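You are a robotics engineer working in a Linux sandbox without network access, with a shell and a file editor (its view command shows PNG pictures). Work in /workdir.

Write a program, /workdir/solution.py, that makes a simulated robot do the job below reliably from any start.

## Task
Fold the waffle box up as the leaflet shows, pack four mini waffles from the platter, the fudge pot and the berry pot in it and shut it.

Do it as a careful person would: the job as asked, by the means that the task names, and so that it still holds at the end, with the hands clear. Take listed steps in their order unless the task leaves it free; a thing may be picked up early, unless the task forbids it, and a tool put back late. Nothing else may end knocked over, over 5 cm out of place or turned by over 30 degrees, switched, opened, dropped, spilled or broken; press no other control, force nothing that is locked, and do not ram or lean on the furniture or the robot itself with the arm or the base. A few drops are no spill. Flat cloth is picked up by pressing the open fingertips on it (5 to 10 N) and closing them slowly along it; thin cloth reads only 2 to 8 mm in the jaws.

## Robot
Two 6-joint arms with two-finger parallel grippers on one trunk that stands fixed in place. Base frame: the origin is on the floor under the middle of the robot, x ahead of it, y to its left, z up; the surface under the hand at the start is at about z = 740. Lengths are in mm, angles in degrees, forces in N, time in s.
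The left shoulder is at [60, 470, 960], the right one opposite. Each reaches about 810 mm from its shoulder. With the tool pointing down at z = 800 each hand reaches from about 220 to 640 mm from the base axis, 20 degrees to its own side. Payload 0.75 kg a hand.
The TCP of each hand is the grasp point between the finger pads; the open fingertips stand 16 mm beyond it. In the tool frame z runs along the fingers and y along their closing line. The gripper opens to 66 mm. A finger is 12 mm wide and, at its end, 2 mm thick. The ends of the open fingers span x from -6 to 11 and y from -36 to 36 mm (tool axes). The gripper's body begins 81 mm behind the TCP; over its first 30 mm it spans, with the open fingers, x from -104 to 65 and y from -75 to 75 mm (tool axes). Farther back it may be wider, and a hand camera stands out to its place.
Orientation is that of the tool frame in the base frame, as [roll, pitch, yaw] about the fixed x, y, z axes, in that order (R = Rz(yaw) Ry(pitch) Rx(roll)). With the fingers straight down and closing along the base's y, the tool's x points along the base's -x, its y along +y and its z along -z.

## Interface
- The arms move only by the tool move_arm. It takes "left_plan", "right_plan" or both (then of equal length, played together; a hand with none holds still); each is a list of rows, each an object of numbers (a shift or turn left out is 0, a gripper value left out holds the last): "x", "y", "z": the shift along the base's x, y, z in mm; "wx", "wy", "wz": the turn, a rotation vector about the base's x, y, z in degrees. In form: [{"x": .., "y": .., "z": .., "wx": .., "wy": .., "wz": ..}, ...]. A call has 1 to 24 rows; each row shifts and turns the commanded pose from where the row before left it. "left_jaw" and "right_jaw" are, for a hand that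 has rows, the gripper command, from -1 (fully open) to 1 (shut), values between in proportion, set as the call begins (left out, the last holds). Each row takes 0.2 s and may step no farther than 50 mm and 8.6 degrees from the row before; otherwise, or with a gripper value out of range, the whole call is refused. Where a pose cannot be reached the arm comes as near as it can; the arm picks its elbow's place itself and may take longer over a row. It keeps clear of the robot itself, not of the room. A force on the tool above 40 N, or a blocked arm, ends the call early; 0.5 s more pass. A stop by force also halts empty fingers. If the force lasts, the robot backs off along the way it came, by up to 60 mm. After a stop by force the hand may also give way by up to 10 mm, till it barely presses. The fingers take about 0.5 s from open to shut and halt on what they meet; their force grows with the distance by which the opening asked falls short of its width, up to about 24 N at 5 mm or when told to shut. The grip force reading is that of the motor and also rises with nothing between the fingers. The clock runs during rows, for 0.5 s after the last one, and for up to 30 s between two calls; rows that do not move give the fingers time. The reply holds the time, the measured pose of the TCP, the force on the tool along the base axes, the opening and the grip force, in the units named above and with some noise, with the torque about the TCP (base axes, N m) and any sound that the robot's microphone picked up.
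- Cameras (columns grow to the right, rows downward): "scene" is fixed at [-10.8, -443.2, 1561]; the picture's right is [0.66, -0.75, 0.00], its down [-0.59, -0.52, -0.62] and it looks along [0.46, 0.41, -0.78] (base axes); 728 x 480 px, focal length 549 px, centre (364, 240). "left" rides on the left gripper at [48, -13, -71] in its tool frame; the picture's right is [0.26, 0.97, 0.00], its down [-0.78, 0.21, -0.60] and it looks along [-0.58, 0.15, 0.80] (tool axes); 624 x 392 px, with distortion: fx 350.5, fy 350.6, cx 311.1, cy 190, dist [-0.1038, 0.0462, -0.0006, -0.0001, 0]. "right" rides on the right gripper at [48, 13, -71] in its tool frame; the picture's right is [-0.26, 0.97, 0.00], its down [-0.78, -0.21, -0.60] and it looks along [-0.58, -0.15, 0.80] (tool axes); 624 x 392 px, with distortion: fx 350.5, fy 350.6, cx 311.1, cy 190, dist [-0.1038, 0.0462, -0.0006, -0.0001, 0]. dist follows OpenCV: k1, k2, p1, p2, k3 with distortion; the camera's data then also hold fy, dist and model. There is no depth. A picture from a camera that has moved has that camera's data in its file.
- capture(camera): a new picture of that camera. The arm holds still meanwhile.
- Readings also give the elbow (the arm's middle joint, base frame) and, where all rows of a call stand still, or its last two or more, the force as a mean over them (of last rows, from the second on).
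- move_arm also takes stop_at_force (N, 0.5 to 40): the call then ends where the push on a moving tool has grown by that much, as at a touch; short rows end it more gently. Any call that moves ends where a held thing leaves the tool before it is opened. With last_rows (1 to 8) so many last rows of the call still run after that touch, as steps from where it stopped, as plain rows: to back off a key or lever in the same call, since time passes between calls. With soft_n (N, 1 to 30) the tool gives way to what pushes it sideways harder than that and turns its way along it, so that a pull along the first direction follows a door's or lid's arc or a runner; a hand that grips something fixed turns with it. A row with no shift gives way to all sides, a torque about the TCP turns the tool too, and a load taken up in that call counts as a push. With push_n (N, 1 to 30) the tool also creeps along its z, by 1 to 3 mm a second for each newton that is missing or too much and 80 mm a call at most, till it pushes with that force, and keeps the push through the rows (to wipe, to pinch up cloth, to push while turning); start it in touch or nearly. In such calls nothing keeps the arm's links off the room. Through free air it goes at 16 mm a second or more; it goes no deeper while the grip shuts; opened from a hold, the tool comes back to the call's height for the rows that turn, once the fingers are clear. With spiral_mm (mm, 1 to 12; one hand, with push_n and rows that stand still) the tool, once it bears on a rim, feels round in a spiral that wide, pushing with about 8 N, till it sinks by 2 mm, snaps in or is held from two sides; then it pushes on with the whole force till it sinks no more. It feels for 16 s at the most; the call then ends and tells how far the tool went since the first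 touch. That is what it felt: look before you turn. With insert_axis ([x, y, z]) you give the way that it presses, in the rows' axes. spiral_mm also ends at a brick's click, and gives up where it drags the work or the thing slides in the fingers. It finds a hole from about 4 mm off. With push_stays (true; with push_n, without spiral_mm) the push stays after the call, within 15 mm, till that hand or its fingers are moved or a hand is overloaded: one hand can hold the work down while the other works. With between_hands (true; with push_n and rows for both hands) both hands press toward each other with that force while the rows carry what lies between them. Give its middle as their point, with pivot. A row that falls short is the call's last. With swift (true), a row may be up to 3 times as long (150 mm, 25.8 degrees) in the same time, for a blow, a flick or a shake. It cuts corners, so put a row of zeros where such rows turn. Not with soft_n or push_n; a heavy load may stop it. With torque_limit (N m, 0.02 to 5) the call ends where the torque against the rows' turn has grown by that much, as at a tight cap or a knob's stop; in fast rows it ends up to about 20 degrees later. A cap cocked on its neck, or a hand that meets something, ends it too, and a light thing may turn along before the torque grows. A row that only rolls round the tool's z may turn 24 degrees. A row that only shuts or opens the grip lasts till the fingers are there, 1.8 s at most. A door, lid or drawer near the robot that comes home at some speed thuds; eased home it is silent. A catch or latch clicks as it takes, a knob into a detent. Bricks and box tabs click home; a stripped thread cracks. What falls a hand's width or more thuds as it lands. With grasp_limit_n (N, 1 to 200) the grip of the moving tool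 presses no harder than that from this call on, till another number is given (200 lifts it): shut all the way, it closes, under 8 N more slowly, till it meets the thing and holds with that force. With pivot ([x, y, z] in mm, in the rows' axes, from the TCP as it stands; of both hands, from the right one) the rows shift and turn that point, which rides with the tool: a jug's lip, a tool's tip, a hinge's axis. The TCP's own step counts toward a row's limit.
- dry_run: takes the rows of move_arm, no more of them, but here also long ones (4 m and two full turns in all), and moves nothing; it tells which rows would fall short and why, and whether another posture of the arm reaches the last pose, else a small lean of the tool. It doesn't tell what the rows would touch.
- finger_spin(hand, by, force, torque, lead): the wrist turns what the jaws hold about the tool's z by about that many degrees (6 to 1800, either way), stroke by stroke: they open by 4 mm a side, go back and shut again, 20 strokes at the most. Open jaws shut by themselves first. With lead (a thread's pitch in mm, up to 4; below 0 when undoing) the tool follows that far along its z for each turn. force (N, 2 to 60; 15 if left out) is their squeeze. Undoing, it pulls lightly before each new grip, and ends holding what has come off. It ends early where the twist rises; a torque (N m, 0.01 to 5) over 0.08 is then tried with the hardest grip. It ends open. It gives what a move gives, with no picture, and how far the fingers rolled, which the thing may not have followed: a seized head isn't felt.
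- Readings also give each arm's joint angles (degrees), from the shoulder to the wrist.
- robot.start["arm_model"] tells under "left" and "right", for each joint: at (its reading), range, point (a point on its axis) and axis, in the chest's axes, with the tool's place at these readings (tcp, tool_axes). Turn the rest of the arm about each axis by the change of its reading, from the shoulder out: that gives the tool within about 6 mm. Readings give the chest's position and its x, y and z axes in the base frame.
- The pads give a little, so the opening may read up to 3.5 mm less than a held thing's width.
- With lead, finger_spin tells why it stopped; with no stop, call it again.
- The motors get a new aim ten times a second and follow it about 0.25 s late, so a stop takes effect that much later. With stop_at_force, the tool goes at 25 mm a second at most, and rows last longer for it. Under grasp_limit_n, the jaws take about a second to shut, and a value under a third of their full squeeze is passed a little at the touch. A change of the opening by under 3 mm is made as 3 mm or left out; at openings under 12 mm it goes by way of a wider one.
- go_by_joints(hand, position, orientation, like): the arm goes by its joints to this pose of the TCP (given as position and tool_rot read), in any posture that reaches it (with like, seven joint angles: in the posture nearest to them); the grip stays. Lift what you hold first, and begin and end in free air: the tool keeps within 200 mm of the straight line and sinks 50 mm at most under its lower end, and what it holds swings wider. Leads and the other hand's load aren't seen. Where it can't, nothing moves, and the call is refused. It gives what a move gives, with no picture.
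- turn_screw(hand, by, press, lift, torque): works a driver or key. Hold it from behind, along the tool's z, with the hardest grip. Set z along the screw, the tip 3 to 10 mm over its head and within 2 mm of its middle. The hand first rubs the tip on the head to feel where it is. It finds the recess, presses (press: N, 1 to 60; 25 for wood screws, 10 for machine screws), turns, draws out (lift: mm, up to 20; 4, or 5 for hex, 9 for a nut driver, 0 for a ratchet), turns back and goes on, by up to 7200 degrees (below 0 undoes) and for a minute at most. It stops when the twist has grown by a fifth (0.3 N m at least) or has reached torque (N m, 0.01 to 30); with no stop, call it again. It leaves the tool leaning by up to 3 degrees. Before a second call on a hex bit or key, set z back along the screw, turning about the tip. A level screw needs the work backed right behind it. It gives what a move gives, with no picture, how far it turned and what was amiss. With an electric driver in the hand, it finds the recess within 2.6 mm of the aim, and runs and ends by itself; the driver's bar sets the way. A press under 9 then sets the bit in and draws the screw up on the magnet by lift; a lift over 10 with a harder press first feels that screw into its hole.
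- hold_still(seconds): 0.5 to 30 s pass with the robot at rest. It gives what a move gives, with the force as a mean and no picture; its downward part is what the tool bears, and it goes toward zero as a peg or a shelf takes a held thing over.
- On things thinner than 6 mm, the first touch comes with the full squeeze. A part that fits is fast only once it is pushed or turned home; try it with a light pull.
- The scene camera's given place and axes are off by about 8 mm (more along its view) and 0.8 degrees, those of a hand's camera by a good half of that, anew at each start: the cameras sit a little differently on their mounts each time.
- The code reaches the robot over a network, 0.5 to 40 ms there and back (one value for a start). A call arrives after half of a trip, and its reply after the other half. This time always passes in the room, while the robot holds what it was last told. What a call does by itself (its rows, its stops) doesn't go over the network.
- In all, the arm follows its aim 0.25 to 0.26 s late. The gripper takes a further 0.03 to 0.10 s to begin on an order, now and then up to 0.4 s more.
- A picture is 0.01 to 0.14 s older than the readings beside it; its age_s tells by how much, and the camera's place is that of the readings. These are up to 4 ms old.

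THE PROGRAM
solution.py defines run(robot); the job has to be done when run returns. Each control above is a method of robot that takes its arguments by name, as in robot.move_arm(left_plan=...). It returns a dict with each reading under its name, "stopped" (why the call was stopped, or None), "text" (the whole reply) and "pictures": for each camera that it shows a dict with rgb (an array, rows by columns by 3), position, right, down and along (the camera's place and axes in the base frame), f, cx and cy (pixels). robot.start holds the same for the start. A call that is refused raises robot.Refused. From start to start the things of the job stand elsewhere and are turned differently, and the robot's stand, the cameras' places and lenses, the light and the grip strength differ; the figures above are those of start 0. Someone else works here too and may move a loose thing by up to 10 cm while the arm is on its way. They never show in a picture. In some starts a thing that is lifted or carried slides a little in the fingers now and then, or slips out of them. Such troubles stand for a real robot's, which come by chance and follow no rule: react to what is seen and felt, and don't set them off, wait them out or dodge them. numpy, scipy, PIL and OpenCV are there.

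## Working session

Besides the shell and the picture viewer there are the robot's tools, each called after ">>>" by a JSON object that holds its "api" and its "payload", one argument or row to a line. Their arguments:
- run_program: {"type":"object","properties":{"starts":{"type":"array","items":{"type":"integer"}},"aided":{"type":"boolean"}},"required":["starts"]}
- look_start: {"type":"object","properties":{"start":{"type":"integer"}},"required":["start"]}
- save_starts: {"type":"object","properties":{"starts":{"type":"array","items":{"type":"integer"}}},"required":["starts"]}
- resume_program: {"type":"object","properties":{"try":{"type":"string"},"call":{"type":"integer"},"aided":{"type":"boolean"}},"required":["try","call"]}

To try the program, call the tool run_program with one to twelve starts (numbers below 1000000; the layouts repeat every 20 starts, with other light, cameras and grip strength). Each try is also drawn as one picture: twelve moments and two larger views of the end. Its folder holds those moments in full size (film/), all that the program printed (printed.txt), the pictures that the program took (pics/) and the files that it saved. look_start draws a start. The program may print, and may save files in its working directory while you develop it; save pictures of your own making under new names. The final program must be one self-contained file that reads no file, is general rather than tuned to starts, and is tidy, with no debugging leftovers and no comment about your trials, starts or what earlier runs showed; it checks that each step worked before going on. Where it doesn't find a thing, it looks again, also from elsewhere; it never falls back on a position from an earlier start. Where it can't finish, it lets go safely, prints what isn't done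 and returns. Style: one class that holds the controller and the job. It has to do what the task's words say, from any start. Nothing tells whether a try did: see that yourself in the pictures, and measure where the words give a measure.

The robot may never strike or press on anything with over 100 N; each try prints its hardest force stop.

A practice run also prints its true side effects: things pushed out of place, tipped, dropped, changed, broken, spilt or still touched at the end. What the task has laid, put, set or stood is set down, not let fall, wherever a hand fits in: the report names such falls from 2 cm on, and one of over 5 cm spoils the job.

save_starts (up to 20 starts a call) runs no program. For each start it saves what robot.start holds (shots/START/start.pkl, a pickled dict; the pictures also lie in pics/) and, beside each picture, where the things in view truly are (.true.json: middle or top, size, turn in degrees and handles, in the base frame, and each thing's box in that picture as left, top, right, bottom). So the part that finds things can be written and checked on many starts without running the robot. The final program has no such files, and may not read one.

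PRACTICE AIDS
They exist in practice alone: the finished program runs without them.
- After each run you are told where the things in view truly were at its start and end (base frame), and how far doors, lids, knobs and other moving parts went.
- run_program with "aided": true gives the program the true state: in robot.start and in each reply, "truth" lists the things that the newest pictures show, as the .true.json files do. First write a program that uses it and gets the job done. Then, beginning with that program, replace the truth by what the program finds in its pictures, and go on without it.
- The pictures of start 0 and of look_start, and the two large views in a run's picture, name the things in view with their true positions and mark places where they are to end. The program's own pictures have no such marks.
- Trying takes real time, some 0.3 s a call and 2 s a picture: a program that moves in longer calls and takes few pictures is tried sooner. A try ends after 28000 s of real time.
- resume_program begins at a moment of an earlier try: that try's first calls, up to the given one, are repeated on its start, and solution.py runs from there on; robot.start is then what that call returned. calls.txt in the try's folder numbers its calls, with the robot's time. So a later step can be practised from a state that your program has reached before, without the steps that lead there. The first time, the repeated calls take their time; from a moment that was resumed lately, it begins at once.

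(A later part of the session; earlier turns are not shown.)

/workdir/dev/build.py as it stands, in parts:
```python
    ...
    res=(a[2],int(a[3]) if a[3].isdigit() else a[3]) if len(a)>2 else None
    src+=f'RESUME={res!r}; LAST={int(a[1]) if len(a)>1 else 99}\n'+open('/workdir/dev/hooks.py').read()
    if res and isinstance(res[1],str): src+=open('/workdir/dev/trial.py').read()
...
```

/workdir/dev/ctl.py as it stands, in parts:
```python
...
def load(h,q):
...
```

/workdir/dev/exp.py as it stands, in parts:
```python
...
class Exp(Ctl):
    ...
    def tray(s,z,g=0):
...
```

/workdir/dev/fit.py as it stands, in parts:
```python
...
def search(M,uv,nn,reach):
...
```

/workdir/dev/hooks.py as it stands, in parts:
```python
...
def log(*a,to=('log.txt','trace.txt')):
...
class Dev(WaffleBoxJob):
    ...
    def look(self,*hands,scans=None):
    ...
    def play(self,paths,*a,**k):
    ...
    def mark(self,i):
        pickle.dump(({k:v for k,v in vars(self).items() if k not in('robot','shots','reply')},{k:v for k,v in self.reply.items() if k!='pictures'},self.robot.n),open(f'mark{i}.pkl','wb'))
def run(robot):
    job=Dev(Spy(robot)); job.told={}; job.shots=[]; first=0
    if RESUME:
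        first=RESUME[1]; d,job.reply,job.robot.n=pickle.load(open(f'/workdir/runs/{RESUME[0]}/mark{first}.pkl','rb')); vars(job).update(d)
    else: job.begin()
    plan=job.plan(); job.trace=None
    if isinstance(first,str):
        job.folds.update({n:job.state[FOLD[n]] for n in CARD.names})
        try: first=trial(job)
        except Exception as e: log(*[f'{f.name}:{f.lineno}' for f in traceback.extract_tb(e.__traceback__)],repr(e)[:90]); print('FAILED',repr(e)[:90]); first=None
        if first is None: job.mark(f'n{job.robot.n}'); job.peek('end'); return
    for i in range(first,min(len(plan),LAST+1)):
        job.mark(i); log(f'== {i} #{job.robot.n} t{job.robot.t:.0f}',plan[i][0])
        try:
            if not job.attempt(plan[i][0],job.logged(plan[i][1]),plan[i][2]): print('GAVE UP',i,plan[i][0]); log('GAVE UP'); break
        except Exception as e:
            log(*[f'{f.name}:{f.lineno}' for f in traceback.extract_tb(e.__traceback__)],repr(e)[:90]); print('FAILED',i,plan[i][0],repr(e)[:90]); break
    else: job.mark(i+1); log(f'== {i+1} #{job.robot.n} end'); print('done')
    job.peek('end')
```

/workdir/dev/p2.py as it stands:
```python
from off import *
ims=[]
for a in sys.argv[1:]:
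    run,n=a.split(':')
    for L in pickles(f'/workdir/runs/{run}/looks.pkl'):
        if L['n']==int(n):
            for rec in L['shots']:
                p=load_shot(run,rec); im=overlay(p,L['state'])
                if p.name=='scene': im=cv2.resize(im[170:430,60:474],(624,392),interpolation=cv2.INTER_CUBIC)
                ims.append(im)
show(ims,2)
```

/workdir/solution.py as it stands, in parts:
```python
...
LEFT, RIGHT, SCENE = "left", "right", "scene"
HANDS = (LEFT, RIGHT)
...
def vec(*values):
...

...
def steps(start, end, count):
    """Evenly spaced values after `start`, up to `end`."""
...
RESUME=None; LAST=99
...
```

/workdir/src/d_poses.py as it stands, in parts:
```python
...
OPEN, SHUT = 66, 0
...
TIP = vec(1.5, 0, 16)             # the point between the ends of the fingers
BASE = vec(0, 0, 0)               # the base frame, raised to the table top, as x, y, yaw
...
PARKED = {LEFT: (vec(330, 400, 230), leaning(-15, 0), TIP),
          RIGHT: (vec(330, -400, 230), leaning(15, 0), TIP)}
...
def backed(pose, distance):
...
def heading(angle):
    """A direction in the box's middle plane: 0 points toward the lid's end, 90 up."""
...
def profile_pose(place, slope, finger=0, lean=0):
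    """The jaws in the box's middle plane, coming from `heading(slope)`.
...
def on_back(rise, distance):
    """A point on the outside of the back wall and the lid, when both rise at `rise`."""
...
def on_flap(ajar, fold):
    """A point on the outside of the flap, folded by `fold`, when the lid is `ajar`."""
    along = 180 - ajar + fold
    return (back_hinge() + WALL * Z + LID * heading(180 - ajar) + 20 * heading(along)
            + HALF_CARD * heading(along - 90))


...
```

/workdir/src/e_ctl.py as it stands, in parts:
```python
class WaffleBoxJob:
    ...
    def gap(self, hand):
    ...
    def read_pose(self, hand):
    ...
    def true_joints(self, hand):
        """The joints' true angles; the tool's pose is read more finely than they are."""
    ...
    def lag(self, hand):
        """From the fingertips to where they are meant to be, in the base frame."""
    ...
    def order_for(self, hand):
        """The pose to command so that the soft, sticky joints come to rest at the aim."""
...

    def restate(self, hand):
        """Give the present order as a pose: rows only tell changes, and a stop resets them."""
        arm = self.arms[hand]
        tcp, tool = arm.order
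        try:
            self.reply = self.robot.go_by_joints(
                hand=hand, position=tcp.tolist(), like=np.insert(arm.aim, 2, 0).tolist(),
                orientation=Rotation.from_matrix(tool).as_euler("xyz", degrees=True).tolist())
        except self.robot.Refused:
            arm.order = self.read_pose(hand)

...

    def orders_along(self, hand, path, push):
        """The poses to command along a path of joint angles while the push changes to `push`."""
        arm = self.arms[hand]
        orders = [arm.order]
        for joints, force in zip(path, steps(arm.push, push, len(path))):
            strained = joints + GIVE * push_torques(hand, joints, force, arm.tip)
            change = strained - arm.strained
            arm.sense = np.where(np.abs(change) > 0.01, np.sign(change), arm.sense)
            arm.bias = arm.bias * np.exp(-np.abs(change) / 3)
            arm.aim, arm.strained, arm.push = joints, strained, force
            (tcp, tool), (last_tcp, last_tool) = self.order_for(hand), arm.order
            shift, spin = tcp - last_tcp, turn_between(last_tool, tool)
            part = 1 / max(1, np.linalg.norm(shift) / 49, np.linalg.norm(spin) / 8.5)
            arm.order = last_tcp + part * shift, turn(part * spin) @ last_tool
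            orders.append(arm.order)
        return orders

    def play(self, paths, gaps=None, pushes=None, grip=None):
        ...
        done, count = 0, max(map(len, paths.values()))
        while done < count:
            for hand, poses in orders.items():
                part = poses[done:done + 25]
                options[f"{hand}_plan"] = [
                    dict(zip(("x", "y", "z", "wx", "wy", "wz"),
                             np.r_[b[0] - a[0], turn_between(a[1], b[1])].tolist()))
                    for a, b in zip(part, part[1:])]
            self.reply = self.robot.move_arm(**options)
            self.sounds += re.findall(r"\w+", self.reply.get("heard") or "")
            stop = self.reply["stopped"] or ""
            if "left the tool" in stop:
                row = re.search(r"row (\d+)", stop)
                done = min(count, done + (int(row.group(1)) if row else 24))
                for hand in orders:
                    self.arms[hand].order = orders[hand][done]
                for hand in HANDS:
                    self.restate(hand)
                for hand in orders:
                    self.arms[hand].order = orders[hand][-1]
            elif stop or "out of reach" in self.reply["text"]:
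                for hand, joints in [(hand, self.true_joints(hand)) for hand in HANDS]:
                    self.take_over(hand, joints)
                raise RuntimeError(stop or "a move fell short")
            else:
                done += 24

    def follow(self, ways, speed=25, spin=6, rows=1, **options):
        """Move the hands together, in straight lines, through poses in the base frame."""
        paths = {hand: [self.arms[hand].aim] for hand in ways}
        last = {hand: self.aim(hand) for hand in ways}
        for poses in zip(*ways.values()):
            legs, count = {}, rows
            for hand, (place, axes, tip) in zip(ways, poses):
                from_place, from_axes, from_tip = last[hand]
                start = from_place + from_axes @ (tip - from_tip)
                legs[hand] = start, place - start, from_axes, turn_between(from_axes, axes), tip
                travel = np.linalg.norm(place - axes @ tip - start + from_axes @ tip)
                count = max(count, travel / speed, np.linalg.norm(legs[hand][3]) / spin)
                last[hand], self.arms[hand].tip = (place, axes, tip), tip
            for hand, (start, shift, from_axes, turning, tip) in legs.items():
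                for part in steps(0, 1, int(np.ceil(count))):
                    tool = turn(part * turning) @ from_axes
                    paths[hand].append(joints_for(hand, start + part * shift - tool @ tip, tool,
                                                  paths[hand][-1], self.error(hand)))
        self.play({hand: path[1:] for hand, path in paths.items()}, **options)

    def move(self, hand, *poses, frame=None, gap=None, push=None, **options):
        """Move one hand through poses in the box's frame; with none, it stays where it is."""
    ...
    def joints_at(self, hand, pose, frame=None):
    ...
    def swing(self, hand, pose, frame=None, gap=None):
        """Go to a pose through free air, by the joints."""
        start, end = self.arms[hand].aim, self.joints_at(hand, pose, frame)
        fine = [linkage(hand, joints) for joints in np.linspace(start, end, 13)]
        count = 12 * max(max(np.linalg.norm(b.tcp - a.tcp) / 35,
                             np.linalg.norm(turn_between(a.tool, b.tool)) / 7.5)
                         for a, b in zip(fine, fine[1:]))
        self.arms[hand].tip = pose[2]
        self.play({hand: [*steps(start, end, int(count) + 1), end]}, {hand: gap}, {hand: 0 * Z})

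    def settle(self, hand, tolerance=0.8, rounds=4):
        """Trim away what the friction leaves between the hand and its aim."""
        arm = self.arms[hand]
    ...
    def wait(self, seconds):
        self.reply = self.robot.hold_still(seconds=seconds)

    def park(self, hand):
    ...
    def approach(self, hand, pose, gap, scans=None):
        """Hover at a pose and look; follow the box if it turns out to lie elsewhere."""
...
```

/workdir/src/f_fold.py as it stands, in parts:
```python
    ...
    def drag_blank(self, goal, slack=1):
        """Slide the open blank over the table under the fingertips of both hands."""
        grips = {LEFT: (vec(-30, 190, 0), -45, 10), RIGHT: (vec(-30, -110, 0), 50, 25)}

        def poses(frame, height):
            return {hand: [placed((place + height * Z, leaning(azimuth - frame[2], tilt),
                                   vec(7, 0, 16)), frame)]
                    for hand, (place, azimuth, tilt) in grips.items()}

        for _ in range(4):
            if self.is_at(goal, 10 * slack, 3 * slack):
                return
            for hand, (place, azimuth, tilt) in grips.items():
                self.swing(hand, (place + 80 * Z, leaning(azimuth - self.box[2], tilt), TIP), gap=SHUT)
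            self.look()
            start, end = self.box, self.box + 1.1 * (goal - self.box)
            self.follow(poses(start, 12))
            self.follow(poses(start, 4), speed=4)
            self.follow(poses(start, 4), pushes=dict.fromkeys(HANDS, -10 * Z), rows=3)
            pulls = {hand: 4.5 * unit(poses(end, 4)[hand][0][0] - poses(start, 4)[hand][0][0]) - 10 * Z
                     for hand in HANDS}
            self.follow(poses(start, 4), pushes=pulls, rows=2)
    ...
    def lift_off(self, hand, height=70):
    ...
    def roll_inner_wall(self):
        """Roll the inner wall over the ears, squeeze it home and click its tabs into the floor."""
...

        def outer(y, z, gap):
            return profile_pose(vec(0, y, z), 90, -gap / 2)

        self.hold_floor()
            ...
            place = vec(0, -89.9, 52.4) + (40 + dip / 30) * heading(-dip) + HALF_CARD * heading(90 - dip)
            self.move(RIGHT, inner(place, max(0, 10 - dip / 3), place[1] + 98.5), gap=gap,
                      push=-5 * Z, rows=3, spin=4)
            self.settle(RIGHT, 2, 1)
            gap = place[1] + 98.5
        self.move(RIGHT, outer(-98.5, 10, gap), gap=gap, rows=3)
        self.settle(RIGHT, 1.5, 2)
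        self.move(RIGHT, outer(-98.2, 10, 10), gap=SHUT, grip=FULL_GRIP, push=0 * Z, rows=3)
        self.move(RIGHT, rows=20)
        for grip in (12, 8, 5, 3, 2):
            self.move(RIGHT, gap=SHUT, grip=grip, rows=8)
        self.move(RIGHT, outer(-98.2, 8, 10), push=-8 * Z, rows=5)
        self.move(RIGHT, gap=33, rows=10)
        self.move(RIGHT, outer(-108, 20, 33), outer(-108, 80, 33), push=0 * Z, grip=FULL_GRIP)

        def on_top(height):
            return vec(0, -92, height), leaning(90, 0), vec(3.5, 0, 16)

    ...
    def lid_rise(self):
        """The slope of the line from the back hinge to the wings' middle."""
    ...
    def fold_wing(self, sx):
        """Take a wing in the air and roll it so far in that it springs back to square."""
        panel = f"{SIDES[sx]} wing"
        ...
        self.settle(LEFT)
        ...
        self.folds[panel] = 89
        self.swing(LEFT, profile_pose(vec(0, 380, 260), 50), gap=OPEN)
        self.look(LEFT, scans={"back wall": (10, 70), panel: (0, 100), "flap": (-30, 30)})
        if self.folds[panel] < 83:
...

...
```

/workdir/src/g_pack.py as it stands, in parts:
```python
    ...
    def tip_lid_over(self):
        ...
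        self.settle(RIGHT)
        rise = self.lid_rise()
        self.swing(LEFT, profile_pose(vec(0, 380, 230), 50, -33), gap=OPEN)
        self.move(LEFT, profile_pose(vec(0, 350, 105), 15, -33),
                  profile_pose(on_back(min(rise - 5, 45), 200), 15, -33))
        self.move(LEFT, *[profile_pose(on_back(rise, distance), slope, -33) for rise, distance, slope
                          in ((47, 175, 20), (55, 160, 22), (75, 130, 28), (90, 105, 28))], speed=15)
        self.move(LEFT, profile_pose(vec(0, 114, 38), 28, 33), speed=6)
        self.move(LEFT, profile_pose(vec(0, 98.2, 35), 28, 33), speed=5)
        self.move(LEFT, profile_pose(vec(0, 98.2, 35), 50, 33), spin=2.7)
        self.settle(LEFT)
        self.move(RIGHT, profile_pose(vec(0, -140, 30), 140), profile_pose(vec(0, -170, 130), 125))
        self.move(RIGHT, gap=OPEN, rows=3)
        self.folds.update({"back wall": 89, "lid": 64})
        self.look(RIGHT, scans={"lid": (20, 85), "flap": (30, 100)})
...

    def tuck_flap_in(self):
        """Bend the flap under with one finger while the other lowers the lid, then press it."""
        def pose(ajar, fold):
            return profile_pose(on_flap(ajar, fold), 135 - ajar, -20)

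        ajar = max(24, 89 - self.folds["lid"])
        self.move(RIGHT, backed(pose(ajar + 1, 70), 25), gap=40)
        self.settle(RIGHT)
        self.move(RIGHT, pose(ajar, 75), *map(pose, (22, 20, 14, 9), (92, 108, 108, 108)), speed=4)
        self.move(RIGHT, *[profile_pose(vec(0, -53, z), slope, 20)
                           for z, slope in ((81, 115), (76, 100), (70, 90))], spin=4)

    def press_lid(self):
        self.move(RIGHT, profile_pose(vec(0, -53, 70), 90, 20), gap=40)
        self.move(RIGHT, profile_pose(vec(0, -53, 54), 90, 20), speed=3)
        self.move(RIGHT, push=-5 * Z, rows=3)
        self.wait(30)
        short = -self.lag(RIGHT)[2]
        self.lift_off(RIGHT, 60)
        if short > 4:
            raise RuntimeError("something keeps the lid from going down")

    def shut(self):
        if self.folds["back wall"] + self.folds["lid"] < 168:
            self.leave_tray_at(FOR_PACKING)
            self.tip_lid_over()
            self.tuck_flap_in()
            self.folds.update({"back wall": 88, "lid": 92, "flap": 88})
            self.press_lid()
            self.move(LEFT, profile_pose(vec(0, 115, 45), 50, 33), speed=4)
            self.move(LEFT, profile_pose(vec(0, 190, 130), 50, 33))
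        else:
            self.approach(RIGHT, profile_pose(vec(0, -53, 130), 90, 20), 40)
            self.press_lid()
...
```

```bash
cd /workdir && awk '/^== 2 /{f=1} f' runs/099_start16/log.txt | cut -c1-200 | head -30; awk '/^== 2 /{f=1} f' runs/099_start16/trace.txt | cut -c1-160 | head -48
```

```text
== 2 #146 t268 fold the far side up
  #149 t271 look l (385 73 -1) d(8.4 -0.7 -0.7|0) 251:10 
  #162 t287 look l (377 75 -0) d(7.9 -1.4 -0.3|0) Nbe=-1/-6 237:10 
  #176 t311 look l (370 75 1) d(7.9 -0.9 -0.4|0) Nbe=-1/-7 178:8 
  #190 t334 look l (362 76 2) d(8.1 -0.7 -0.5|0) 168:15 
  #204 t358 look l (355 77 2) d(7.6 -1.2 -0.5|0) Nbe=-1/-7 173:5 
  #218 t382 look l (347 77 3) d(6.5 -0.6 -0.8|0) Nbe=-1/-7 174:6 
  #232 t406 look l (339 78 4) d(7.4 -0.4 0.0|0) Nbe=-1/-7 175:6 
ERR fold_side:1191 crease:1108 the far side does not lift off the table
  #243 t421 look  (340 78 4) d(7.5 -0.3 -0.0|0) Nbe=-1/-7 162:2 
  #246 t427 look  (339 78 4) d(7.5 -0.4 0.0|0) Nfe=-1/-7 Nbe=-1/-7 140:1 
  #256 t439 look l (372 82 6) d(7.9 -0.6 -0.7|0) Nbe=-1/-7 229:14 
  #259 t441 look l (372 82 6) d(7.7 -0.6 -0.7|0) Nbe=-1/-7 225:11 
  #272 t457 look l (364 82 7) d(7.4 -0.6 0.1|0) Nbe=-1/-7 213:13 
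  #286 t480 look l (359 83 8) d(7.1 -0.9 -0.0|0) Nbe=-1/-7 204:11 
  #297 t503 look l (354 84 9) d(6.9 -1.3 -0.5|0) Nbe=-1/-7 205:11 
  #309 t525 look l (349 84 10) d(7.5 -0.6 -0.4|0) Nbe=-1/-7 207:11 
  #323 t549 look l (344 86 11) d(7.3 -0.8 -0.2|0) 210:6 
  #337 t572 look l (339 86 12) d(6.8 -1.1 -0.5|0) Nbe=-1/-7 215:7 
ERR fold_side:1191 crease:1108 the far side does not lift off the table
  #348 t587 look  (339 86 12) d(6.9 -1.1 -0.5|0) Nbe=-1/-7 168:2 
  #351 t593 look  (339 86 12) d(6.9 -1.3 -0.5|0) Nfe=-1/-7 Nbe=-1/-7 138:1 
  #361 t606 look l (359 81 13) d(7.7 -0.5 -0.8|0) Nbe=-1/-7 227:12 
  #364 t611 look  (359 81 13) d(7.7 -0.6 -0.7|0) Nfe=-1/-7 Nbe=-1/-7 133:3 
  #374 t623 look l (359 78 13) d(7.2 -0.8 -0.7|0) Nbe=-1/-7 230:12 
  #377 t628 look  (359 78 13) d(7.1 -0.7 -0.7|0) Nfe=-1/-7 Nbe=-1/-7 131:2 
  #387 t640 look l (359 81 13) d(7.9 -1.2 -0.8|0) Nbe=-1/-7 228:11 
  #390 t646 look  (359 81 13) d(7.8 -1.1 -0.8|0) Nfe=-1/-6 Nbe=-1/-7 133:2 
  #400 t658 look l (359 78 13) d(7.2 -1.4 -0.8|0) Nbe=-1/-7 226:11 
ERR fold_side:1189 drag_blank:1033 the blank does not come to its place
== 2 #146 t268 fold the far side up
    #147 approach:992 l 153.2,69.1,85.4 87.1,69.5,84.8 g 66.1 0 F -6,5,1 lag -1,1,-10
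  #149 t271 look l (385 73 -1) d(8.4 -0.7 -0.7|0) 251:10 
    #150 pinch_up:1119 l 148.9,66.1,18.1 82.9,67.0,20.5 g 66.1 0 F -5,4,1 lag 0,3,-12
    #151 pinch_up:1120 l 149.3,68.7,5.9 83.3,69.1,9.0 g 66.1 0 F -5,3,2 lag -0,1,0
    #152 pinch_up:1120 l 149.8,69.1,8.9 83.7,69.6,11.8 g 66.1 0 F 8,-5,-2 lag -1,1,-3
    #153 pinch_up:1120 l 150.2,67.9,10.6 84.2,68.7,13.2 g 66.1 0 F 0,-1,0 lag -1,2,-4
    #154 pinch_up:1120 l 149.8,68.0,9.7 83.8,68.9,12.3 g 66.1 0 F 0,-0,1 lag -1,2,-4
    #155 pinch_up:1121 l 149.8,68.1,6.5 83.8,69.0,9.0 g 66.1 0 F 1,-1,2 lag -1,1,-6
    #156 pinch_up:1122 l 147.2,70.5,-0.8 81.3,71.4,2.1 g 65.9 0 F 0,0,15 lag 2,-1,1
    #157 pinch_up:1124 l 139.7,71.2,-0.7 85.3,71.8,1.8 g 54.4 5 F 8,-5,7 lag 0,-2,1
    #158 pinch_up:1126 l 127.3,73.4,23.7 80.6,73.8,2.8 g 51.1 0 F 5,-4,4 lag 4,-4,1
    #159 pinch_up:1131 l 138.4,66.8,31.2 84.8,67.5,14.5 g 56.2 0 F 3,-2,-2 lag -2,3,-11
    #160 pinch_up:1133 l 148.9,65.7,54.9 82.8,66.5,54.3 g 66.1 0 F 1,-0,-3 lag 0,4,-10
  #162 t287 look l (377 75 -0) d(7.9 -1.4 -0.3|0) Nbe=-1/-6 237:10 
    #163 pinch_up:1119 l 151.8,65.4,18.7 85.8,66.2,20.9 g 66.1 0 F -3,3,1 lag -0,4,-12
    #164 pinch_up:1120 l 152.4,69.2,7.2 86.4,69.5,10.1 g 66.1 0 F -1,1,1 lag -1,1,-1
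    #165 pinch_up:1120 l 149.4,69.6,3.3 83.4,70.3,7.1 g 66.1 0 F -6,4,0 lag 2,0,2
    #166 pinch_up:1120 l 151.3,68.5,8.1 85.3,69.3,11.1 g 66.1 0 F 8,-4,-3 lag 0,1,-2
    #167 pinch_up:1120 l 151.4,69.7,7.0 85.4,70.5,9.9 g 66.1 0 F 4,-2,-0 lag 0,-0,-1
    #168 pinch_up:1121 l 152.7,69.0,6.5 86.7,69.9,9.0 g 66.1 0 F 3,-1,1 lag -1,1,-6
    #169 pinch_up:1122 l 150.6,71.1,-0.9 84.9,72.2,1.9 g 65.7 0 F -2,0,14 lag 1,-2,1
    #170 pinch_up:1124 l 140.3,72.4,-0.5 88.9,72.8,1.8 g 51.5 5 F 7,-5,5 lag -0,-3,1
    #171 pinch_up:1126 l 122.5,71.7,32.6 82.8,72.1,3.8 g 49.1 0 F 3,-2,-1 lag 4,-2,0
    #173 pinch_up:1131 l 134.4,67.1,41.1 87.0,68.0,14.3 g 54.4 0 F -0,1,-2 lag -1,2,-11
    #174 pinch_up:1133 l 152.6,67.2,54.5 86.5,67.8,54.0 g 66.1 0 F 0,0,-2 lag -1,3,-9
  #176 t311 look l (370 75 1) d(7.9 -0.9 -0.4|0) Nbe=-1/-7 178:8 
    #177 pinch_up:1119 l 152.0,64.3,18.3 86.0,65.1,20.6 g 66.1 0 F -1,-2,1 lag -0,5,-12
    #178 pinch_up:1120 l 150.6,69.9,6.4 84.6,70.4,9.6 g 66.1 0 F 0,0,1 lag 1,-0,-1
    #179 pinch_up:1120 l 151.4,71.7,3.5 85.4,72.1,6.9 g 66.1 0 F -4,2,3 lag 0,-2,2
    #180 pinch_up:1120 l 152.5,68.0,8.4 86.5,68.9,11.0 g 66.1 0 F 1,-2,-3 lag -1,2,-2
    #181 pinch_up:1120 l 152.6,67.9,8.1 86.6,68.7,10.7 g 66.1 0 F 1,0,1 lag -1,2,-2
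    #182 pinch_up:1121 l 152.6,67.4,8.0 86.6,68.3,10.3 g 66.1 0 F -1,1,1 lag -1,2,-8
    #183 pinch_up:1122 l 150.1,70.7,-0.9 84.7,71.7,2.0 g 65.5 0 F -5,3,15 lag 1,-1,1
    #184 pinch_up:1124 l 140.0,72.1,-0.4 88.9,72.4,1.9 g 51.1 5 F 7,-5,4 lag -0,-2,1
    #185 pinch_up:1126 l 122.9,73.5,32.4 83.5,73.8,3.7 g 48.8 0 F 4,-3,-1 lag 3,-4,0
    #187 pinch_up:1131 l 134.3,66.1,40.3 87.1,67.0,13.7 g 54.2 0 F -0,-0,-3 lag -1,3,-10
    #188 pinch_up:1133 l 152.8,65.9,54.2 86.7,66.6,54.2 g 66.1 0 F 3,-2,-3 lag -1,4,-9
  #190 t334 look l (362 76 2) d(8.1 -0.7 -0.5|0) 168:15 
    #191 pinch_up:1119 l 152.3,65.9,17.1 86.2,66.5,19.8 g 66.1 0 F 0,1,1 lag -1,4,-11
    #192 pinch_up:1120 l 150.8,70.6,4.3 84.8,71.1,7.4 g 66.1 0 F -1,1,1 lag 1,-1,2
    #193 pinch_up:1120 l 150.1,70.5,5.0 84.1,71.3,8.3 g 66.1 0 F -6,3,1 lag 2,-1,1
    #194 pinch_up:1120 l 151.8,68.5,6.4 85.7,69.4,9.7 g 66.1 0 F -5,4,2 lag -0,1,-1
    #195 pinch_up:1120 l 151.6,69.1,7.3 85.6,70.0,10.5 g 66.1 0 F 2,-1,-3 lag 0,0,-1
    #196 pinch_up:1121 l 153.1,68.7,6.6 87.1,69.7,9.1 g 66.1 0 F 1,-0,1 lag -1,1,-6
    #197 pinch_up:1122 l 150.7,71.2,-0.9 85.0,72.2,2.0 g 65.7 0 F -3,2,14 lag 1,-2,1
    #198 pinch_up:1124 l 140.3,72.3,-0.4 89.3,72.8,1.9 g 51.1 5 F 7,-5,4 lag -1,-3,1
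    #199 pinch_up:1126 l 123.1,73.5,32.1 83.6,73.7,3.4 g 48.8 0 F 3,-3,-1 lag 3,-4,1
```

```bash
cd /workdir && awk '/^== 1 /{f=1} /^== 2/{exit} f' runs/099_start16/trace.txt | cut -c1-170 | tail -42; grep -c 'STOP stopped (' runs/099_start*/log.txt; sed -n '343,349p' runs/099_start15/calls.txt; grep -h 'held thing left' runs/099_start15/printed.txt | head -3
```

```text
    #104 pinch_up:1133 l -84.3,66.6,55.4 -150.4,67.0,54.9 g 66.1 0 F 0,-0,-3 lag -1,3,-10
  #106 t168 look l (405 67 -3) d(6.9 -1.1 -0.7|0) N=33/33 227:2 
    #107 take_side:1151 l -92.0,65.7,58.6 -158.1,66.7,58.1 g 66.1 0 F -1,1,-3 lag 0,4,-10
    #108 take_side:1152 l -92.8,64.6,20.2 -158.9,65.7,20.0 g 66.1 0 F -0,-0,2 lag 1,5,-11
    #109 take_side:1153 l -92.4,68.3,9.0 -158.5,69.5,9.1 g 66.1 0 F 0,-0,2 lag 1,1,-0
    #110 take_side:1153 l -92.2,69.8,7.9 -158.3,70.7,7.6 g 66.1 0 F 2,-1,2 lag 0,-0,1
    #111 take_side:1153 l -93.6,71.5,7.9 -159.7,72.4,8.2 g 66.1 0 F -2,4,1 lag 2,-2,1
    #112 take_side:1153 l -90.4,68.4,14.5 -156.5,68.9,14.1 g 66.1 0 F 1,-1,-2 lag -1,1,-5
    #113 take_side:1154 l -89.7,68.7,11.2 -155.8,69.5,10.9 g 66.1 0 F -1,1,2 lag -2,1,-7
    #114 take_side:1155 l -90.4,68.6,11.8 -137.4,69.0,11.6 g 47.0 0 F -3,3,1 lag -0,1,-8
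    #115 take_side:1156 l -100.3,68.0,13.3 -125.0,68.2,13.2 g 24.7 17 F -4,3,10 lag -1,2,-9
    #116 take_side:1157 l -89.0,67.5,36.8 g 4.0 17 F -2,3,1 lag -0,2,-10
    #117 take_side:1158 l -88.5,66.9,36.5 g 4.0 16 F 1,-1,2 lag -1,3,-10
    #118 take_side:1159 l -88.6,67.1,36.3 g 4.0 17 F 1,-0,2 lag -1,3,-10
  #118 hold l gap 4.0 lag [-1.1  2.9 -9.8]
    #119 carry:1037 l -111.0,68.4,37.0 g 3.8 17 F 3,-4,-2 lag -2,4,-10
    #120 bend_side:1175 l -71.7,67.6,27.1 g 3.1 15 F -2,2,4 lag -1,2,-9
  #120 hold l gap 3.1 lag [-1.2  2.4 -9. ]
    #122 bend_side:1178 l -91.7,64.8,36.5 g 2.0 24 F 4,-4,-2 lag 0,5,-10
    #123 bend_side:1179 l -77.3,64.9,37.5 -107.4,65.3,36.2 g 30.1 0 F 2,-4,-3 lag -0,5,-10
    #124 bend_side:1180 l -73.9,65.9,102.4 -117.7,66.3,100.6 g 43.9 0 F -0,0,-3 lag 1,4,-10
  #126 t211 look l (385 70 -1) d(7.7 -1.4 0.1|0) N=78/78 288:10 
    #127 take_side:1151 l -83.6,66.0,90.5 -117.6,66.2,90.2 g 34.0 0 F -2,3,0 lag 1,4,-11
    #128 take_side:1152 l -84.1,64.5,51.2 -118.1,65.0,51.1 g 34.0 0 F 0,-1,2 lag 1,5,-12
    #129 take_side:1153 l -85.1,68.7,38.7 -119.1,69.3,38.6 g 34.0 0 F 0,0,2 lag 2,1,0
    #130 take_side:1153 l -84.0,71.3,38.2 -118.0,71.4,38.5 g 34.0 0 F -3,2,1 lag 1,-1,1
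    #131 take_side:1153 l -83.6,68.6,41.9 -117.6,69.0,42.0 g 34.0 0 F -0,-0,-4 lag 1,1,-3
    #132 take_side:1153 l -82.7,67.4,42.3 -116.7,67.8,42.3 g 34.0 0 F 1,-2,-0 lag -0,2,-3
    #133 take_side:1154 l -81.1,65.4,42.6 -115.1,65.8,42.2 g 34.0 0 F -0,-2,2 lag -2,4,-9
    #134 take_side:1155 l -91.9,65.9,42.0 -104.9,66.1,41.9 g 13.0 0 F 1,0,1 lag -2,4,-8
    #135 take_side:1156 l -95.6,66.3,42.0 g 3.1 17 F 1,-1,5 lag -3,4,-8
    #136 take_side:1157 l -89.3,65.9,44.2 g 2.2 15 F -4,4,0 lag -1,4,-9
    #137 take_side:1158 l -89.2,66.0,43.2 g 2.2 15 F 2,-1,2 lag -1,4,-9
    #138 take_side:1159 l -89.4,66.2,43.0 g 2.2 16 F 1,-2,1 lag -1,4,-8
  #138 hold l gap 2.2 lag [-1.2  3.8 -8.5]
    #139 carry:1037 l -90.1,68.5,42.6 g 2.2 15 F 3,-3,-3 lag -1,5,-8
    #140 bend_side:1175 l -65.7,67.1,27.9 g 3.1 17 F -5,4,4 lag 2,3,-9
  #140 hold l gap 3.1 lag [ 2.   2.9 -8.7]
    #142 bend_side:1178 l -92.5,64.8,44.7 g 2.2 15 F 4,-4,-2 lag 1,5,-10
    #143 bend_side:1179 l -78.2,65.1,46.2 -108.4,65.4,44.9 g 30.2 0 F 1,-1,-2 lag 0,5,-11
    #144 bend_side:1180 l -73.7,65.6,109.7 -118.0,66.0,107.9 g 44.3 0 F 1,0,-3 lag 1,4,-9
  #146 t268 look l (385 73 -1) d(7.9 -0.8 -0.7|0) N=83/85 Nbe=-1/-7 270:25 
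runs/099_start1/log.txt:0
runs/099_start10/log.txt:0
runs/099_start11/log.txt:0
runs/099_start14/log.txt:0
runs/099_start15/log.txt:1
runs/099_start16/log.txt:1
runs/099_start3/log.txt:0
runs/099_start4/log.txt:0
runs/099_start6/log.txt:0
runs/099_start7/log.txt:0
runs/099_start8/log.txt:0
runs/099_start9/log.txt:0
343 693.6 s move_arm
344 694.3 s move_arm
345 696.8 s move_arm
346 697.9 s go_by_joints
347 698.6 s go_by_joints
348 699.3 s move_arm
349 700.6 s move_arm
```

```bash
cd /workdir && grep -n -B6 -A6 'STOP stopped (' runs/099_start16/trace.txt | cut -c1-190; grep -h 'held thing left' runs/099_start*/log.txt | sed -E 's/#[0-9]+ //; s/row [0-9]+/row N/' | sort | uniq -c; grep -h -B1 -A1 'held thing left' runs/099_start*/trace.txt | grep -v STOP | awk '{print $2}' | sort | uniq -c | sort -rn | head
```

```text
75-    #82 pinch_up:1120 l -86.6,71.5,9.1 -152.6,71.2,6.4 g 66.1 0 F 2,-4,-3 lag 1,-1,-0
76-    #83 pinch_up:1120 l -84.7,69.7,9.4 -150.7,69.2,6.3 g 66.1 0 F -1,1,1 lag -1,1,-0
77-    #84 pinch_up:1121 l -84.9,71.3,3.0 -151.0,70.9,-0.1 g 66.1 0 F -1,2,2 lag -1,-1,0
78-    #85 pinch_up:1122 l -84.6,71.8,2.1 -150.6,71.6,-0.8 g 66.1 0 F 4,-2,23 lag -1,-2,1
79-    #86 pinch_up:1124 l -86.7,72.0,2.1 -141.0,72.0,-0.1 g 54.4 14 F -4,4,24 lag 0,-2,1
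80-    #87 pinch_up:1126 l -88.3,71.4,3.1 -127.7,71.5,32.6 g 49.3 3 F -3,3,15 lag 1,-1,2
81:  #88 STOP stopped (left hand): the force on the tool passed its limit at 40 N (the reading
82-    #89 pinch_up:1131 l -84.7,64.0,16.0 -129.9,64.7,41.2 g 51.7 0 F 5,-3,-3 lag -1,6,-12
83-    #90 pinch_up:1133 l -84.0,66.7,54.2 -149.5,67.2,54.0 g 65.5 0 F 0,-0,-3 lag -2,3,-9
84-  #92 t145 look l (400 71 -3) d(7.2 -1.7 -0.6|0) N=26/26 223:3 
85-    #93 pinch_up:1119 l -85.5,65.4,21.6 -150.9,66.2,18.3 g 65.5 0 F 0,0,2 lag -0,4,-12
86-    #94 pinch_up:1120 l -86.4,69.4,9.6 -151.8,69.5,6.3 g 65.5 0 F -0,-1,1 lag 0,1,-0
87-    #95 pinch_up:1120 l -86.0,70.7,7.6 -151.4,70.1,4.5 g 65.5 0 F -2,2,2 lag 0,-0,1
      1   STOP stopped (right hand): the held thing left the tool; the commanded pose is now th
      9   STOP stopped in row N (right hand): the held thing left the tool; the commanded pose 
      7 roll_inner_wall:1274
      6 roll_inner_wall:1278
      6 
      4 roll_inner_wall:1276
```

```bash
cd /workdir; cd dev && python3 p2.py 099_start1:438 099_start14:$(awk '/^== 11/{f=1} /^== 12/{print substr($3,2); exit}' ../runs/099_start14/log.txt)
```

```text
(no output)
```

View /tmp/m.png

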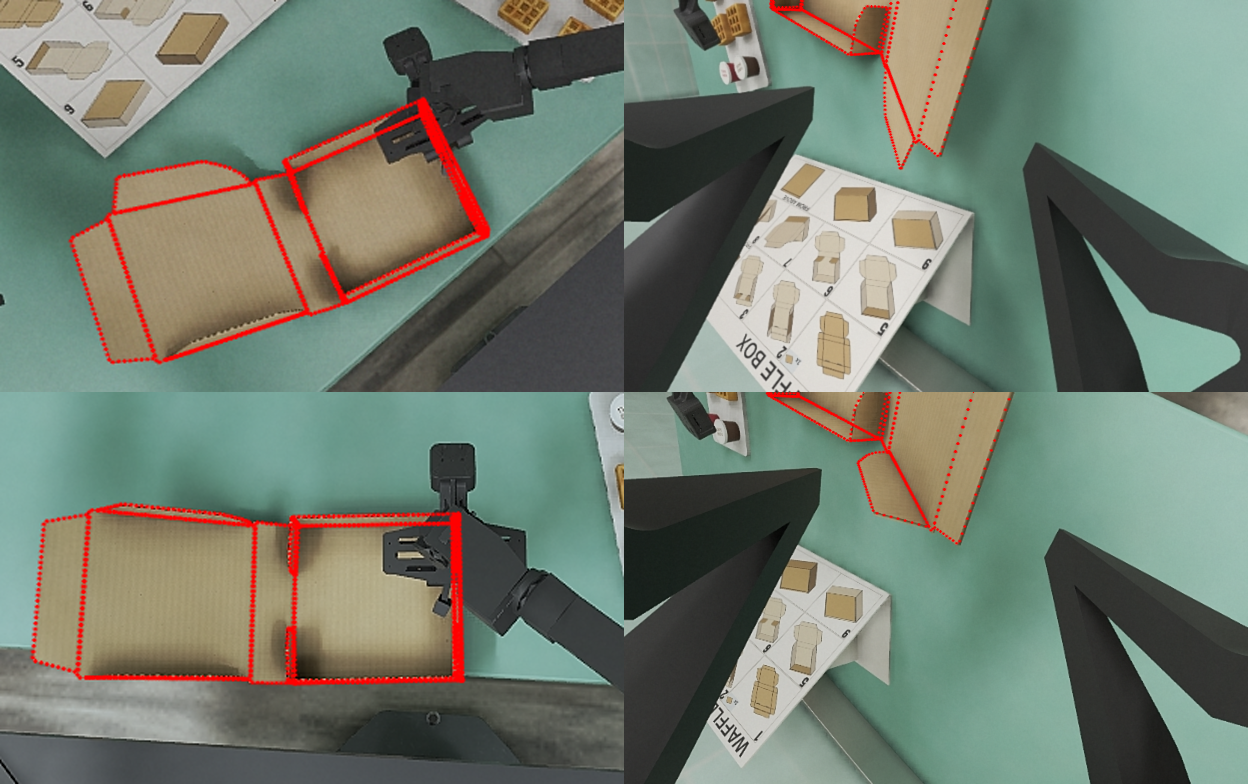

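```bash
cd /workdir && awk '/#730 /{f=1} /#748 /{exit} f' runs/099_start3/trace.txt | cut -c1-170; ls runs/099_start3 | head -30; ls runs/099_start3/film
```

```text
  #730 t1358 look r (367 -29 5) d(1.1 2.1 0.7|0) flap=23/88 241:9 
    #731 tip_lid_over:1516 r -0.8,-124.8,24.2 g 0.0 19 F -3,-1,3 lag 1,3,1
    #732 tip_lid_over:1517 r -0.5,-103.1,24.5 g 0.0 19 F -3,-2,2 lag 1,3,0
    #733 tip_lid_over:1518 r 0.9,-101.2,25.4 g 0.0 20 F -1,-2,2 lag -1,1,-0
    #734 tip_lid_over:1518 r 0.3,-99.8,24.3 g 0.0 19 F -3,-2,2 lag -0,-1,1
    #735 tip_lid_over:1518 r 0.6,-101.3,25.4 g 0.0 19 F 1,1,-4 lag -1,1,-0
    #736 tip_lid_over:1518 r 1.2,-101.0,26.2 g 0.0 20 F -1,1,1 lag -1,1,-1
    #737 tip_lid_over:1520 l 1.1,430.5,188.4 1.0,380.0,230.5 g 65.8 0 F -0,0,1 lag -1,0,-1
    #738 tip_lid_over:1521 l -0.8,256.0,76.5 -0.8,238.9,140.1 g 65.8 0 F -1,0,-4 lag 1,0,2
    #739 tip_lid_over:1523 l -1.1,130.5,48.5 -0.8,99.3,106.4 g 65.8 0 F -2,3,2 lag 1,-1,-0
    #740 tip_lid_over:1525 l 6.6,116.4,43.4 7.3,86.5,100.7 g 64.7 0 F -4,10,12 lag -7,-3,-5
    #741 tip_lid_over:1526 l 9.5,94.1,51.5 9.8,66.5,108.3 g 63.2 0 F -3,5,17 lag -10,2,-16
    #742 tip_lid_over:1527 l 9.5,91.4,51.8 10.5,43.6,94.5 g 64.1 0 F -3,7,19 lag -10,5,-17
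    #743 tip_lid_over:1528 l 9.3,89.6,51.8 9.8,42.6,93.6 g 62.9 0 F -3,9,26 lag -10,7,-16
    #744 tip_lid_over:1528 l 9.3,89.1,51.7 9.5,42.8,93.1 g 62.1 0 F 1,5,38 lag -9,7,-16
  #745 STOP stopped in row 1 (left hand): the force on the tool passed its limit at 51 N (th
    #747 tip_lid_over:1528 l 11.3,91.0,53.3 11.4,45.5,94.2 g 61.2 0 F -1,1,-0 lag -1,-1,-0
ERR shut:1561 tip_lid_over:1528 settle:895 play:1711 play:840 stopped in row 1 (left hand): the force on the tool passed its limit at 51 N (the readings
cal35.pkl
calls.txt
film
film.png
log.txt
looks.pkl
mark0.pkl
mark1.pkl
mark10.pkl
mark11.pkl
mark12.pkl
mark13.pkl
mark14.pkl
mark2.pkl
mark3.pkl
mark4.pkl
mark5.pkl
mark6.pkl
mark7.pkl
mark8.pkl
mark9.pkl
markn109.pkl
markn129.pkl
markn132.pkl
markn145.pkl
markn159.pkl
markn172.pkl
markn192.pkl
markn212.pkl
markn216.pkl
00_0s.png
01_122s.png
02_416s.png
03_631s.png
04_876s.png
05_995s.png
06_1133s.png
07_1213s.png
08_1285s.png
09_1359s.png
10_1438s.png
11_1479s.png
```

```bash
cd /workdir && cp -r src /tmp/src_099 && python3 - <<'EOF'
import re
def sub(f,a,b,n=1):
    s=open(f).read(); assert s.count(a)>=1,(f,a); open(f,'w').write(s.replace(a,b) if n==0 else s.replace(a,b,n))
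E='src/e_ctl.py'
s=open(E).read()
a=s.index('    def restate(self, hand):'); b=s.index('    def orders_along')
s=s[:a]+'''    def call(self, control, **options):
        """Use one of the robot's controls; returns why it ended early, if it did."""
        self.reply = control(**options)
        self.sounds += re.findall(r"\\w+", self.reply.get("heard") or "")
        return self.reply["stopped"] or "a move fell short" * ("out of reach" in self.reply["text"])

    def restate(self):
        """Give both orders as poses: rows only tell changes, and any stop resets both hands."""
        for _ in range(3):
            stopped = False
            for hand, arm in self.arms.items():
                tcp, tool = arm.order
                angles = Rotation.from_matrix(tool).as_euler("xyz", degrees=True)
                try:
                    stopped |= bool(self.call(
                        self.robot.go_by_joints, hand=hand, position=tcp.tolist(),
                        orientation=angles.tolist(), like=np.insert(arm.aim, 2, 0).tolist()))
                except self.robot.Refused:
                    arm.order = self.read_pose(hand)
            if not stopped:
                return

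    def take_over(self, postures):
        """Begin to control the arms afresh, at these joint angles."""
        for hand, joints in postures.items():
            self.arms[hand] = SimpleNamespace(aim=joints, strained=joints, sense=np.zeros(6),
                                              bias=np.zeros(6), push=np.zeros(3), tip=TIP)
            self.arms[hand].order = self.order_for(hand)
        self.restate()

    def carry_on(self, stop):
        """After a stop: go on if card has only sprung off a finger, else give the step up."""
        if "left the tool" not in stop:
            self.take_over({hand: self.true_joints(hand) for hand in HANDS})
            raise RuntimeError(stop)
        self.restate()

'''+s[b:]
a=s.index('            self.reply = self.robot.move_arm(**options)'); b=s.index('    def follow(')
s=s[:a]+'''            stop = self.call(self.robot.move_arm, **options)
            row = re.search(r"row (\\d+)", stop)
            done = min(count, done + (int(row.group(1)) if row else 24))
            for hand, poses in orders.items():
                self.arms[hand].order = poses[done]
            if stop:
                self.carry_on(stop)

'''+s[b:]
s=s.replace('''        self.play({hand: [*steps(start, end, int(count) + 1), end]}, {hand: gap}, {hand: 0 * Z})
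''','''        self.play({hand: [*steps(start, end, int(count) + 1), end]}, {hand: gap}, {hand: 0 * Z})
        if np.linalg.norm(self.lag(hand)) > 7:
            self.restate()
''')
s=s.replace('''        self.reply = self.robot.hold_still(seconds=seconds)
''','''        if stop := self.call(self.robot.hold_still, seconds=seconds):
            self.carry_on(stop)
''')
open(E,'w').write(s)
sub('src/h_run.py','''        for hand in HANDS:
            self.take_over(hand, self.joints_at(hand, PARKED[hand], BASE))
''','''        self.take_over({hand: self.joints_at(hand, PARKED[hand], BASE) for hand in HANDS})
''')
F='src/f_fold.py'
sub(F,'''        self.swing(LEFT, profile_pose(vec(0, 380, 260), 50), gap=OPEN)
        self.look(LEFT, scans={"back wall": (10, 70), panel''','''        self.swing(LEFT, profile_pose(vec(45 * sx, 260, 260), 80, lean=-25), gap=OPEN)
        self.look(LEFT, scans={"back wall": (10, 70), panel''')
sub(F,'''        def outer(y, z, gap):
            return profile_pose(vec(0, y, z), 90, -gap / 2)
''','''        def outer(y, z, gap, slope=90):
            return profile_pose(vec(0, y, z), slope, -gap / 2)
''')
sub(F,'''        self.move(RIGHT, rows=20)
''','''        for _ in range(4):
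            self.move(RIGHT, outer(-98.2, 10, 10, 96), outer(-98.2, 10, 10), rows=8)
            if self.gap(RIGHT) < 9.5:
                break
''')
sub('src/d_poses.py','''LID * heading(180 - ajar) + 20 * heading(along)''','''LID * heading(180 - ajar) + 32 * heading(along)''')
G='src/g_pack.py'
s=open(G).read()
a=s.index('        rise = self.lid_rise()\n'); b=s.index('        self.move(LEFT, profile_pose(vec(0, 98.2, 35), 28, 33), speed=5)')
s=s[:a]+'''        self.swing(LEFT, profile_pose(vec(0, 380, 230), 50, -33), gap=OPEN)
        if self.folds["lid"] < 25:
            self.move(LEFT, profile_pose(vec(0, 350, 105), 15, -33),
                      profile_pose(on_back(min(self.lid_rise() - 5, 45), 200), 15, -33))
            self.move(LEFT, *[profile_pose(on_back(rise, distance), slope, -33)
                              for rise, distance, slope
                              in ((47, 175, 20), (55, 160, 22), (75, 130, 28), (90, 105, 28))], speed=15)
            self.move(LEFT, profile_pose(vec(0, 114, 38), 28, 33), speed=6)
        else:
            self.move(LEFT, profile_pose(vec(0, 260, 45), 20, 33), profile_pose(vec(0, 150, 24), 20, 33))
            self.move(LEFT, *[profile_pose(on_back(rise, 32), 20, 33) for rise in (50, 65, 80)], speed=5)
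'''+s[b:]
a=s.index('    def tuck_flap_in'); b=s.index('    def shut(')
s=s[:a]+'''    def tuck_flap_in(self):
        """Bend the flap under with one finger while the other lowers the lid onto the tray."""
        def pose(ajar, fold):
            return profile_pose(on_flap(ajar, fold), 135 - ajar, -23)

        ajar = max(24, 89 - self.folds["lid"])
        self.move(RIGHT, backed(pose(ajar + 0.5, 55), 25), gap=46)
        self.settle(RIGHT)
        self.move(RIGHT, pose(ajar + 0.5, 55), speed=5)
        self.move(RIGHT, pose(ajar, 72), pose(22, 90), speed=4, push=3 * Y)
        for fold in (112, 120, 128):
            self.move(RIGHT, pose(19, fold), pose(16, fold), speed=4, push=4 * Y)
            self.settle(RIGHT, 1.5, 2)
            self.move(RIGHT, pose(13, fold), pose(11, fold), speed=2)
            if self.lag(RIGHT)[2] > -3.5:
                break
        else:
            raise RuntimeError("the flap does not go in behind the front wall")
        self.move(RIGHT, *[profile_pose(vec(0, y, z), slope, 23) for y, z, slope
                           in ((-38, 77, 115), (-44, 73, 100), (-47, 69, 90))], spin=4, push=0 * Z)

    def press_lid(self):
        self.move(RIGHT, profile_pose(vec(0, -47, 69), 90, 23), gap=46)
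        self.move(RIGHT, profile_pose(vec(0, -47, 54), 90, 23), speed=3)
        self.move(RIGHT, push=-5 * Z, rows=3)
        self.wait(30)
        short = -self.lag(RIGHT)[2]
        self.lift_off(RIGHT, 60)
        if short > 4:
            raise RuntimeError("something keeps the lid from going down")

'''+s[b:]
s=s.replace("self.approach(RIGHT, profile_pose(vec(0, -53, 130), 90, 20), 40)","self.approach(RIGHT, profile_pose(vec(0, -47, 130), 90, 23), 46)")
open(G,'w').write(s)
# dev: several resumes in one build, chosen by start number
open('dev/build.py','w').write('''"""build.py final | dev [LAST] [RUN STAGE]..."""
import sys,glob,pickle
a=sys.argv[1:]
src=''.join(open(f).read() for f in sorted(glob.glob('/workdir/src/[a-h]_*.py')))
if a[0]=='final': src+=open('/workdir/src/z_main.py').read()
else:
    res={int(r.split('start')[1]):(r,int(m) if m.isdigit() else m) for r,m in zip(a[2::2],a[3::2])}
    src+=f'RESUMES={res!r}; LAST={int(a[1]) if len(a)>1 else 99}\\n'+open('/workdir/dev/hooks.py').read()
    if any(isinstance(m,str) for r,m in res.values()): src+=open('/workdir/dev/trial.py').read()
    for r,m in res.values(): print('resume',r,'call',pickle.load(open(f'/workdir/runs/{r}/mark{m}.pkl','rb'))[2])
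compile(src,'solution.py','exec'); open('/workdir/solution.py','w').write(src); print(src.count('\\n'),'lines')
''')
sub('dev/hooks.py',"job.shots=[]; first=0\n","job.shots=[]; first=0\n    job.no=int(re.findall(r'start(\\d+)',os.getcwd())[-1]); RESUME=RESUMES.get(job.no); log('clock',__import__('time').strftime('%H:%M:%S'))\n")
sub('dev/hooks.py',"if k not in('robot','shots','reply')","if k not in('robot','shots','reply','no','trace')")
EOF
cat > dev/trial.py <<'EOF'
def trial(job):
    if job.no==4:
        job.roll_inner_wall(); return
    job.trace=True
    job.tuck_flap_in()
    job.folds.update({"back wall": 88, "lid": 92, "flap": 88})
    job.press_lid()
    job.move(LEFT, profile_pose(vec(0, 115, 45), 50, 33), speed=4)
    job.move(LEFT, profile_pose(vec(0, 190, 130), 50, 33))
    job.move(RIGHT, profile_pose(vec(0, -190, 130), 115), gap=OPEN)
    job.look(*HANDS, scans={"lid": (40, 96)})
EOF
python3 dev/build.py dev 99 099_start4 n309 099_start10 n694
```

```text
resume 099_start4 call 309
resume 099_start10 call 694
1800 lines
```

>>> {"api": "resume_program", "payload": {
  "try": "099_start4",
  "call": 309,
  "aided": true
}}

```text
start 4: the program ran to its end; ended at 701 s after 43 calls; force stops 0; side effects: none; picture: runs/100_start4/film.png
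truly, at the start (base frame, mm): waffle box middle [448.0, 82.0, 741.0], turned -8.0 degrees; mini waffle middle [487.0, -230.0, 758.0], turned -97.0 degrees; waffle box inside top [448.0, 84.0, 743.0], turned -8.0 degrees; mini waffle middle [393.0, -305.0, 758.0], turned -98.0 degrees; mini waffle middle [401.0, -221.0, 758.0], turned -93.0 degrees; mini waffle middle [479.0, -313.0, 758.0], turned -92.0 degrees; fudge pot middle [573.0, -238.0, 764.0], turned -86.0 degrees; berry pot middle [565.0, -321.0, 764.0], turned -106.0 degrees; waffle box left side middle [332.0, 99.0, 741.0], turned to 0.0 degrees (shut 90.0, open 0.0); waffle box left front ear middle [314.0, -22.0, 741.0], turned to -0.0 degrees (shut 90.0, open 0.0); platter middle [482.0, -271.0, 744.0], turned -95.0 degrees; waffle box front wall middle [430.0, -39.0, 741.0], turned to -0.0 degrees (shut 90.0, open 0.0); waffle box wall top middle [426.0, -68.0, 741.0], turned to -0.0 degrees (shut 90.0, open 0.0); waffle box inner wall middle [421.0, -96.0, 741.0], turned to 0.0 degrees (shut 90.0, open 0.0); waffle box left back ear middle [350.0, 219.0, 741.0], turned to 0.0 degrees (shut 90.0, open 0.0); waffle box back wall middle [466.0, 203.0, 741.0], turned to -0.0 degrees (shut 90.0, open 0.0)
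truly, at the end (base frame, mm): waffle box middle [360.0, 54.0, 741.0], turned -8.0 degrees; mini waffle middle [487.0, -230.0, 758.0], turned -97.0 degrees; waffle box inside top [360.0, 56.0, 743.0], turned -8.0 degrees; mini waffle middle [393.0, -305.0, 758.0], turned -98.0 degrees; mini waffle middle [401.0, -221.0, 758.0], turned -93.0 degrees; mini waffle middle [479.0, -313.0, 758.0], turned -92.0 degrees; fudge pot middle [573.0, -238.0, 764.0], turned -86.0 degrees; berry pot middle [565.0, -321.0, 764.0], turned -106.0 degrees; waffle box wall top middle [347.0, -39.0, 793.0], turned to 87.0 degrees (shut 90.0, open 0.0); waffle box inner wall middle [347.0, -35.0, 768.0], turned to 92.2 degrees (shut 90.0, open 0.0); waffle box front wall middle [346.0, -42.0, 767.0], turned to 89.4 degrees (shut 90.0, open 0.0); waffle box left front ear middle [285.0, -29.0, 768.0], turned to 89.6 degrees (shut 90.0, open 0.0); waffle box right front ear middle [409.0, -48.0, 768.0], turned to 89.6 degrees (shut 90.0, open 0.0); waffle box back wall middle [378.0, 175.0, 742.0], turned to 0.1 degrees (shut 90.0, open 0.0); waffle box right side middle [451.0, 40.0, 767.0], turned to 89.0 degrees (shut 90.0, open 0.0); waffle box left side middle [269.0, 67.0, 767.0], turned to 89.0 degrees (shut 90.0, open 0.0)
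truly, parts that move: waffle box left side turns from 90 (shut) to 0 (open) degrees: 0 at the start, 0 to 144.3 on the way, 89 at the end; waffle box left front ear turns from 90 (shut) to 0 (open) degrees: -0 at the start, -18.6 to 146.4 on the way, 89.6 at the end; waffle box front wall turns from 90 (shut) to 0 (open) degrees: -0 at the start, -0.2 to 90.7 on the way, 89.4 at the end; waffle box wall top turns from 90 (shut) to 0 (open) degrees: -0 at the start, -0 to 98.1 on the way, 87 at the end; waffle box inner wall turns from 90 (shut) to 0 (open) degrees: 0 at the start, -1.4 to 100.8 on the way, 92.2 at the end; waffle box left back ear turns from 90 (shut) to 0 (open) degrees: 0 at the start, -18.9 to 0.1 on the way, -7.4 at the end; waffle box back wall turns from 90 (shut) to 0 (open) degrees: -0 at the start, -0.4 to 0.6 on the way, 0.1 at the end; waffle box left lid wing turns from 90 (shut) to 0 (open) degrees: 0 at the start, 0 to 0.2 on the way, 0.2 at the end
```

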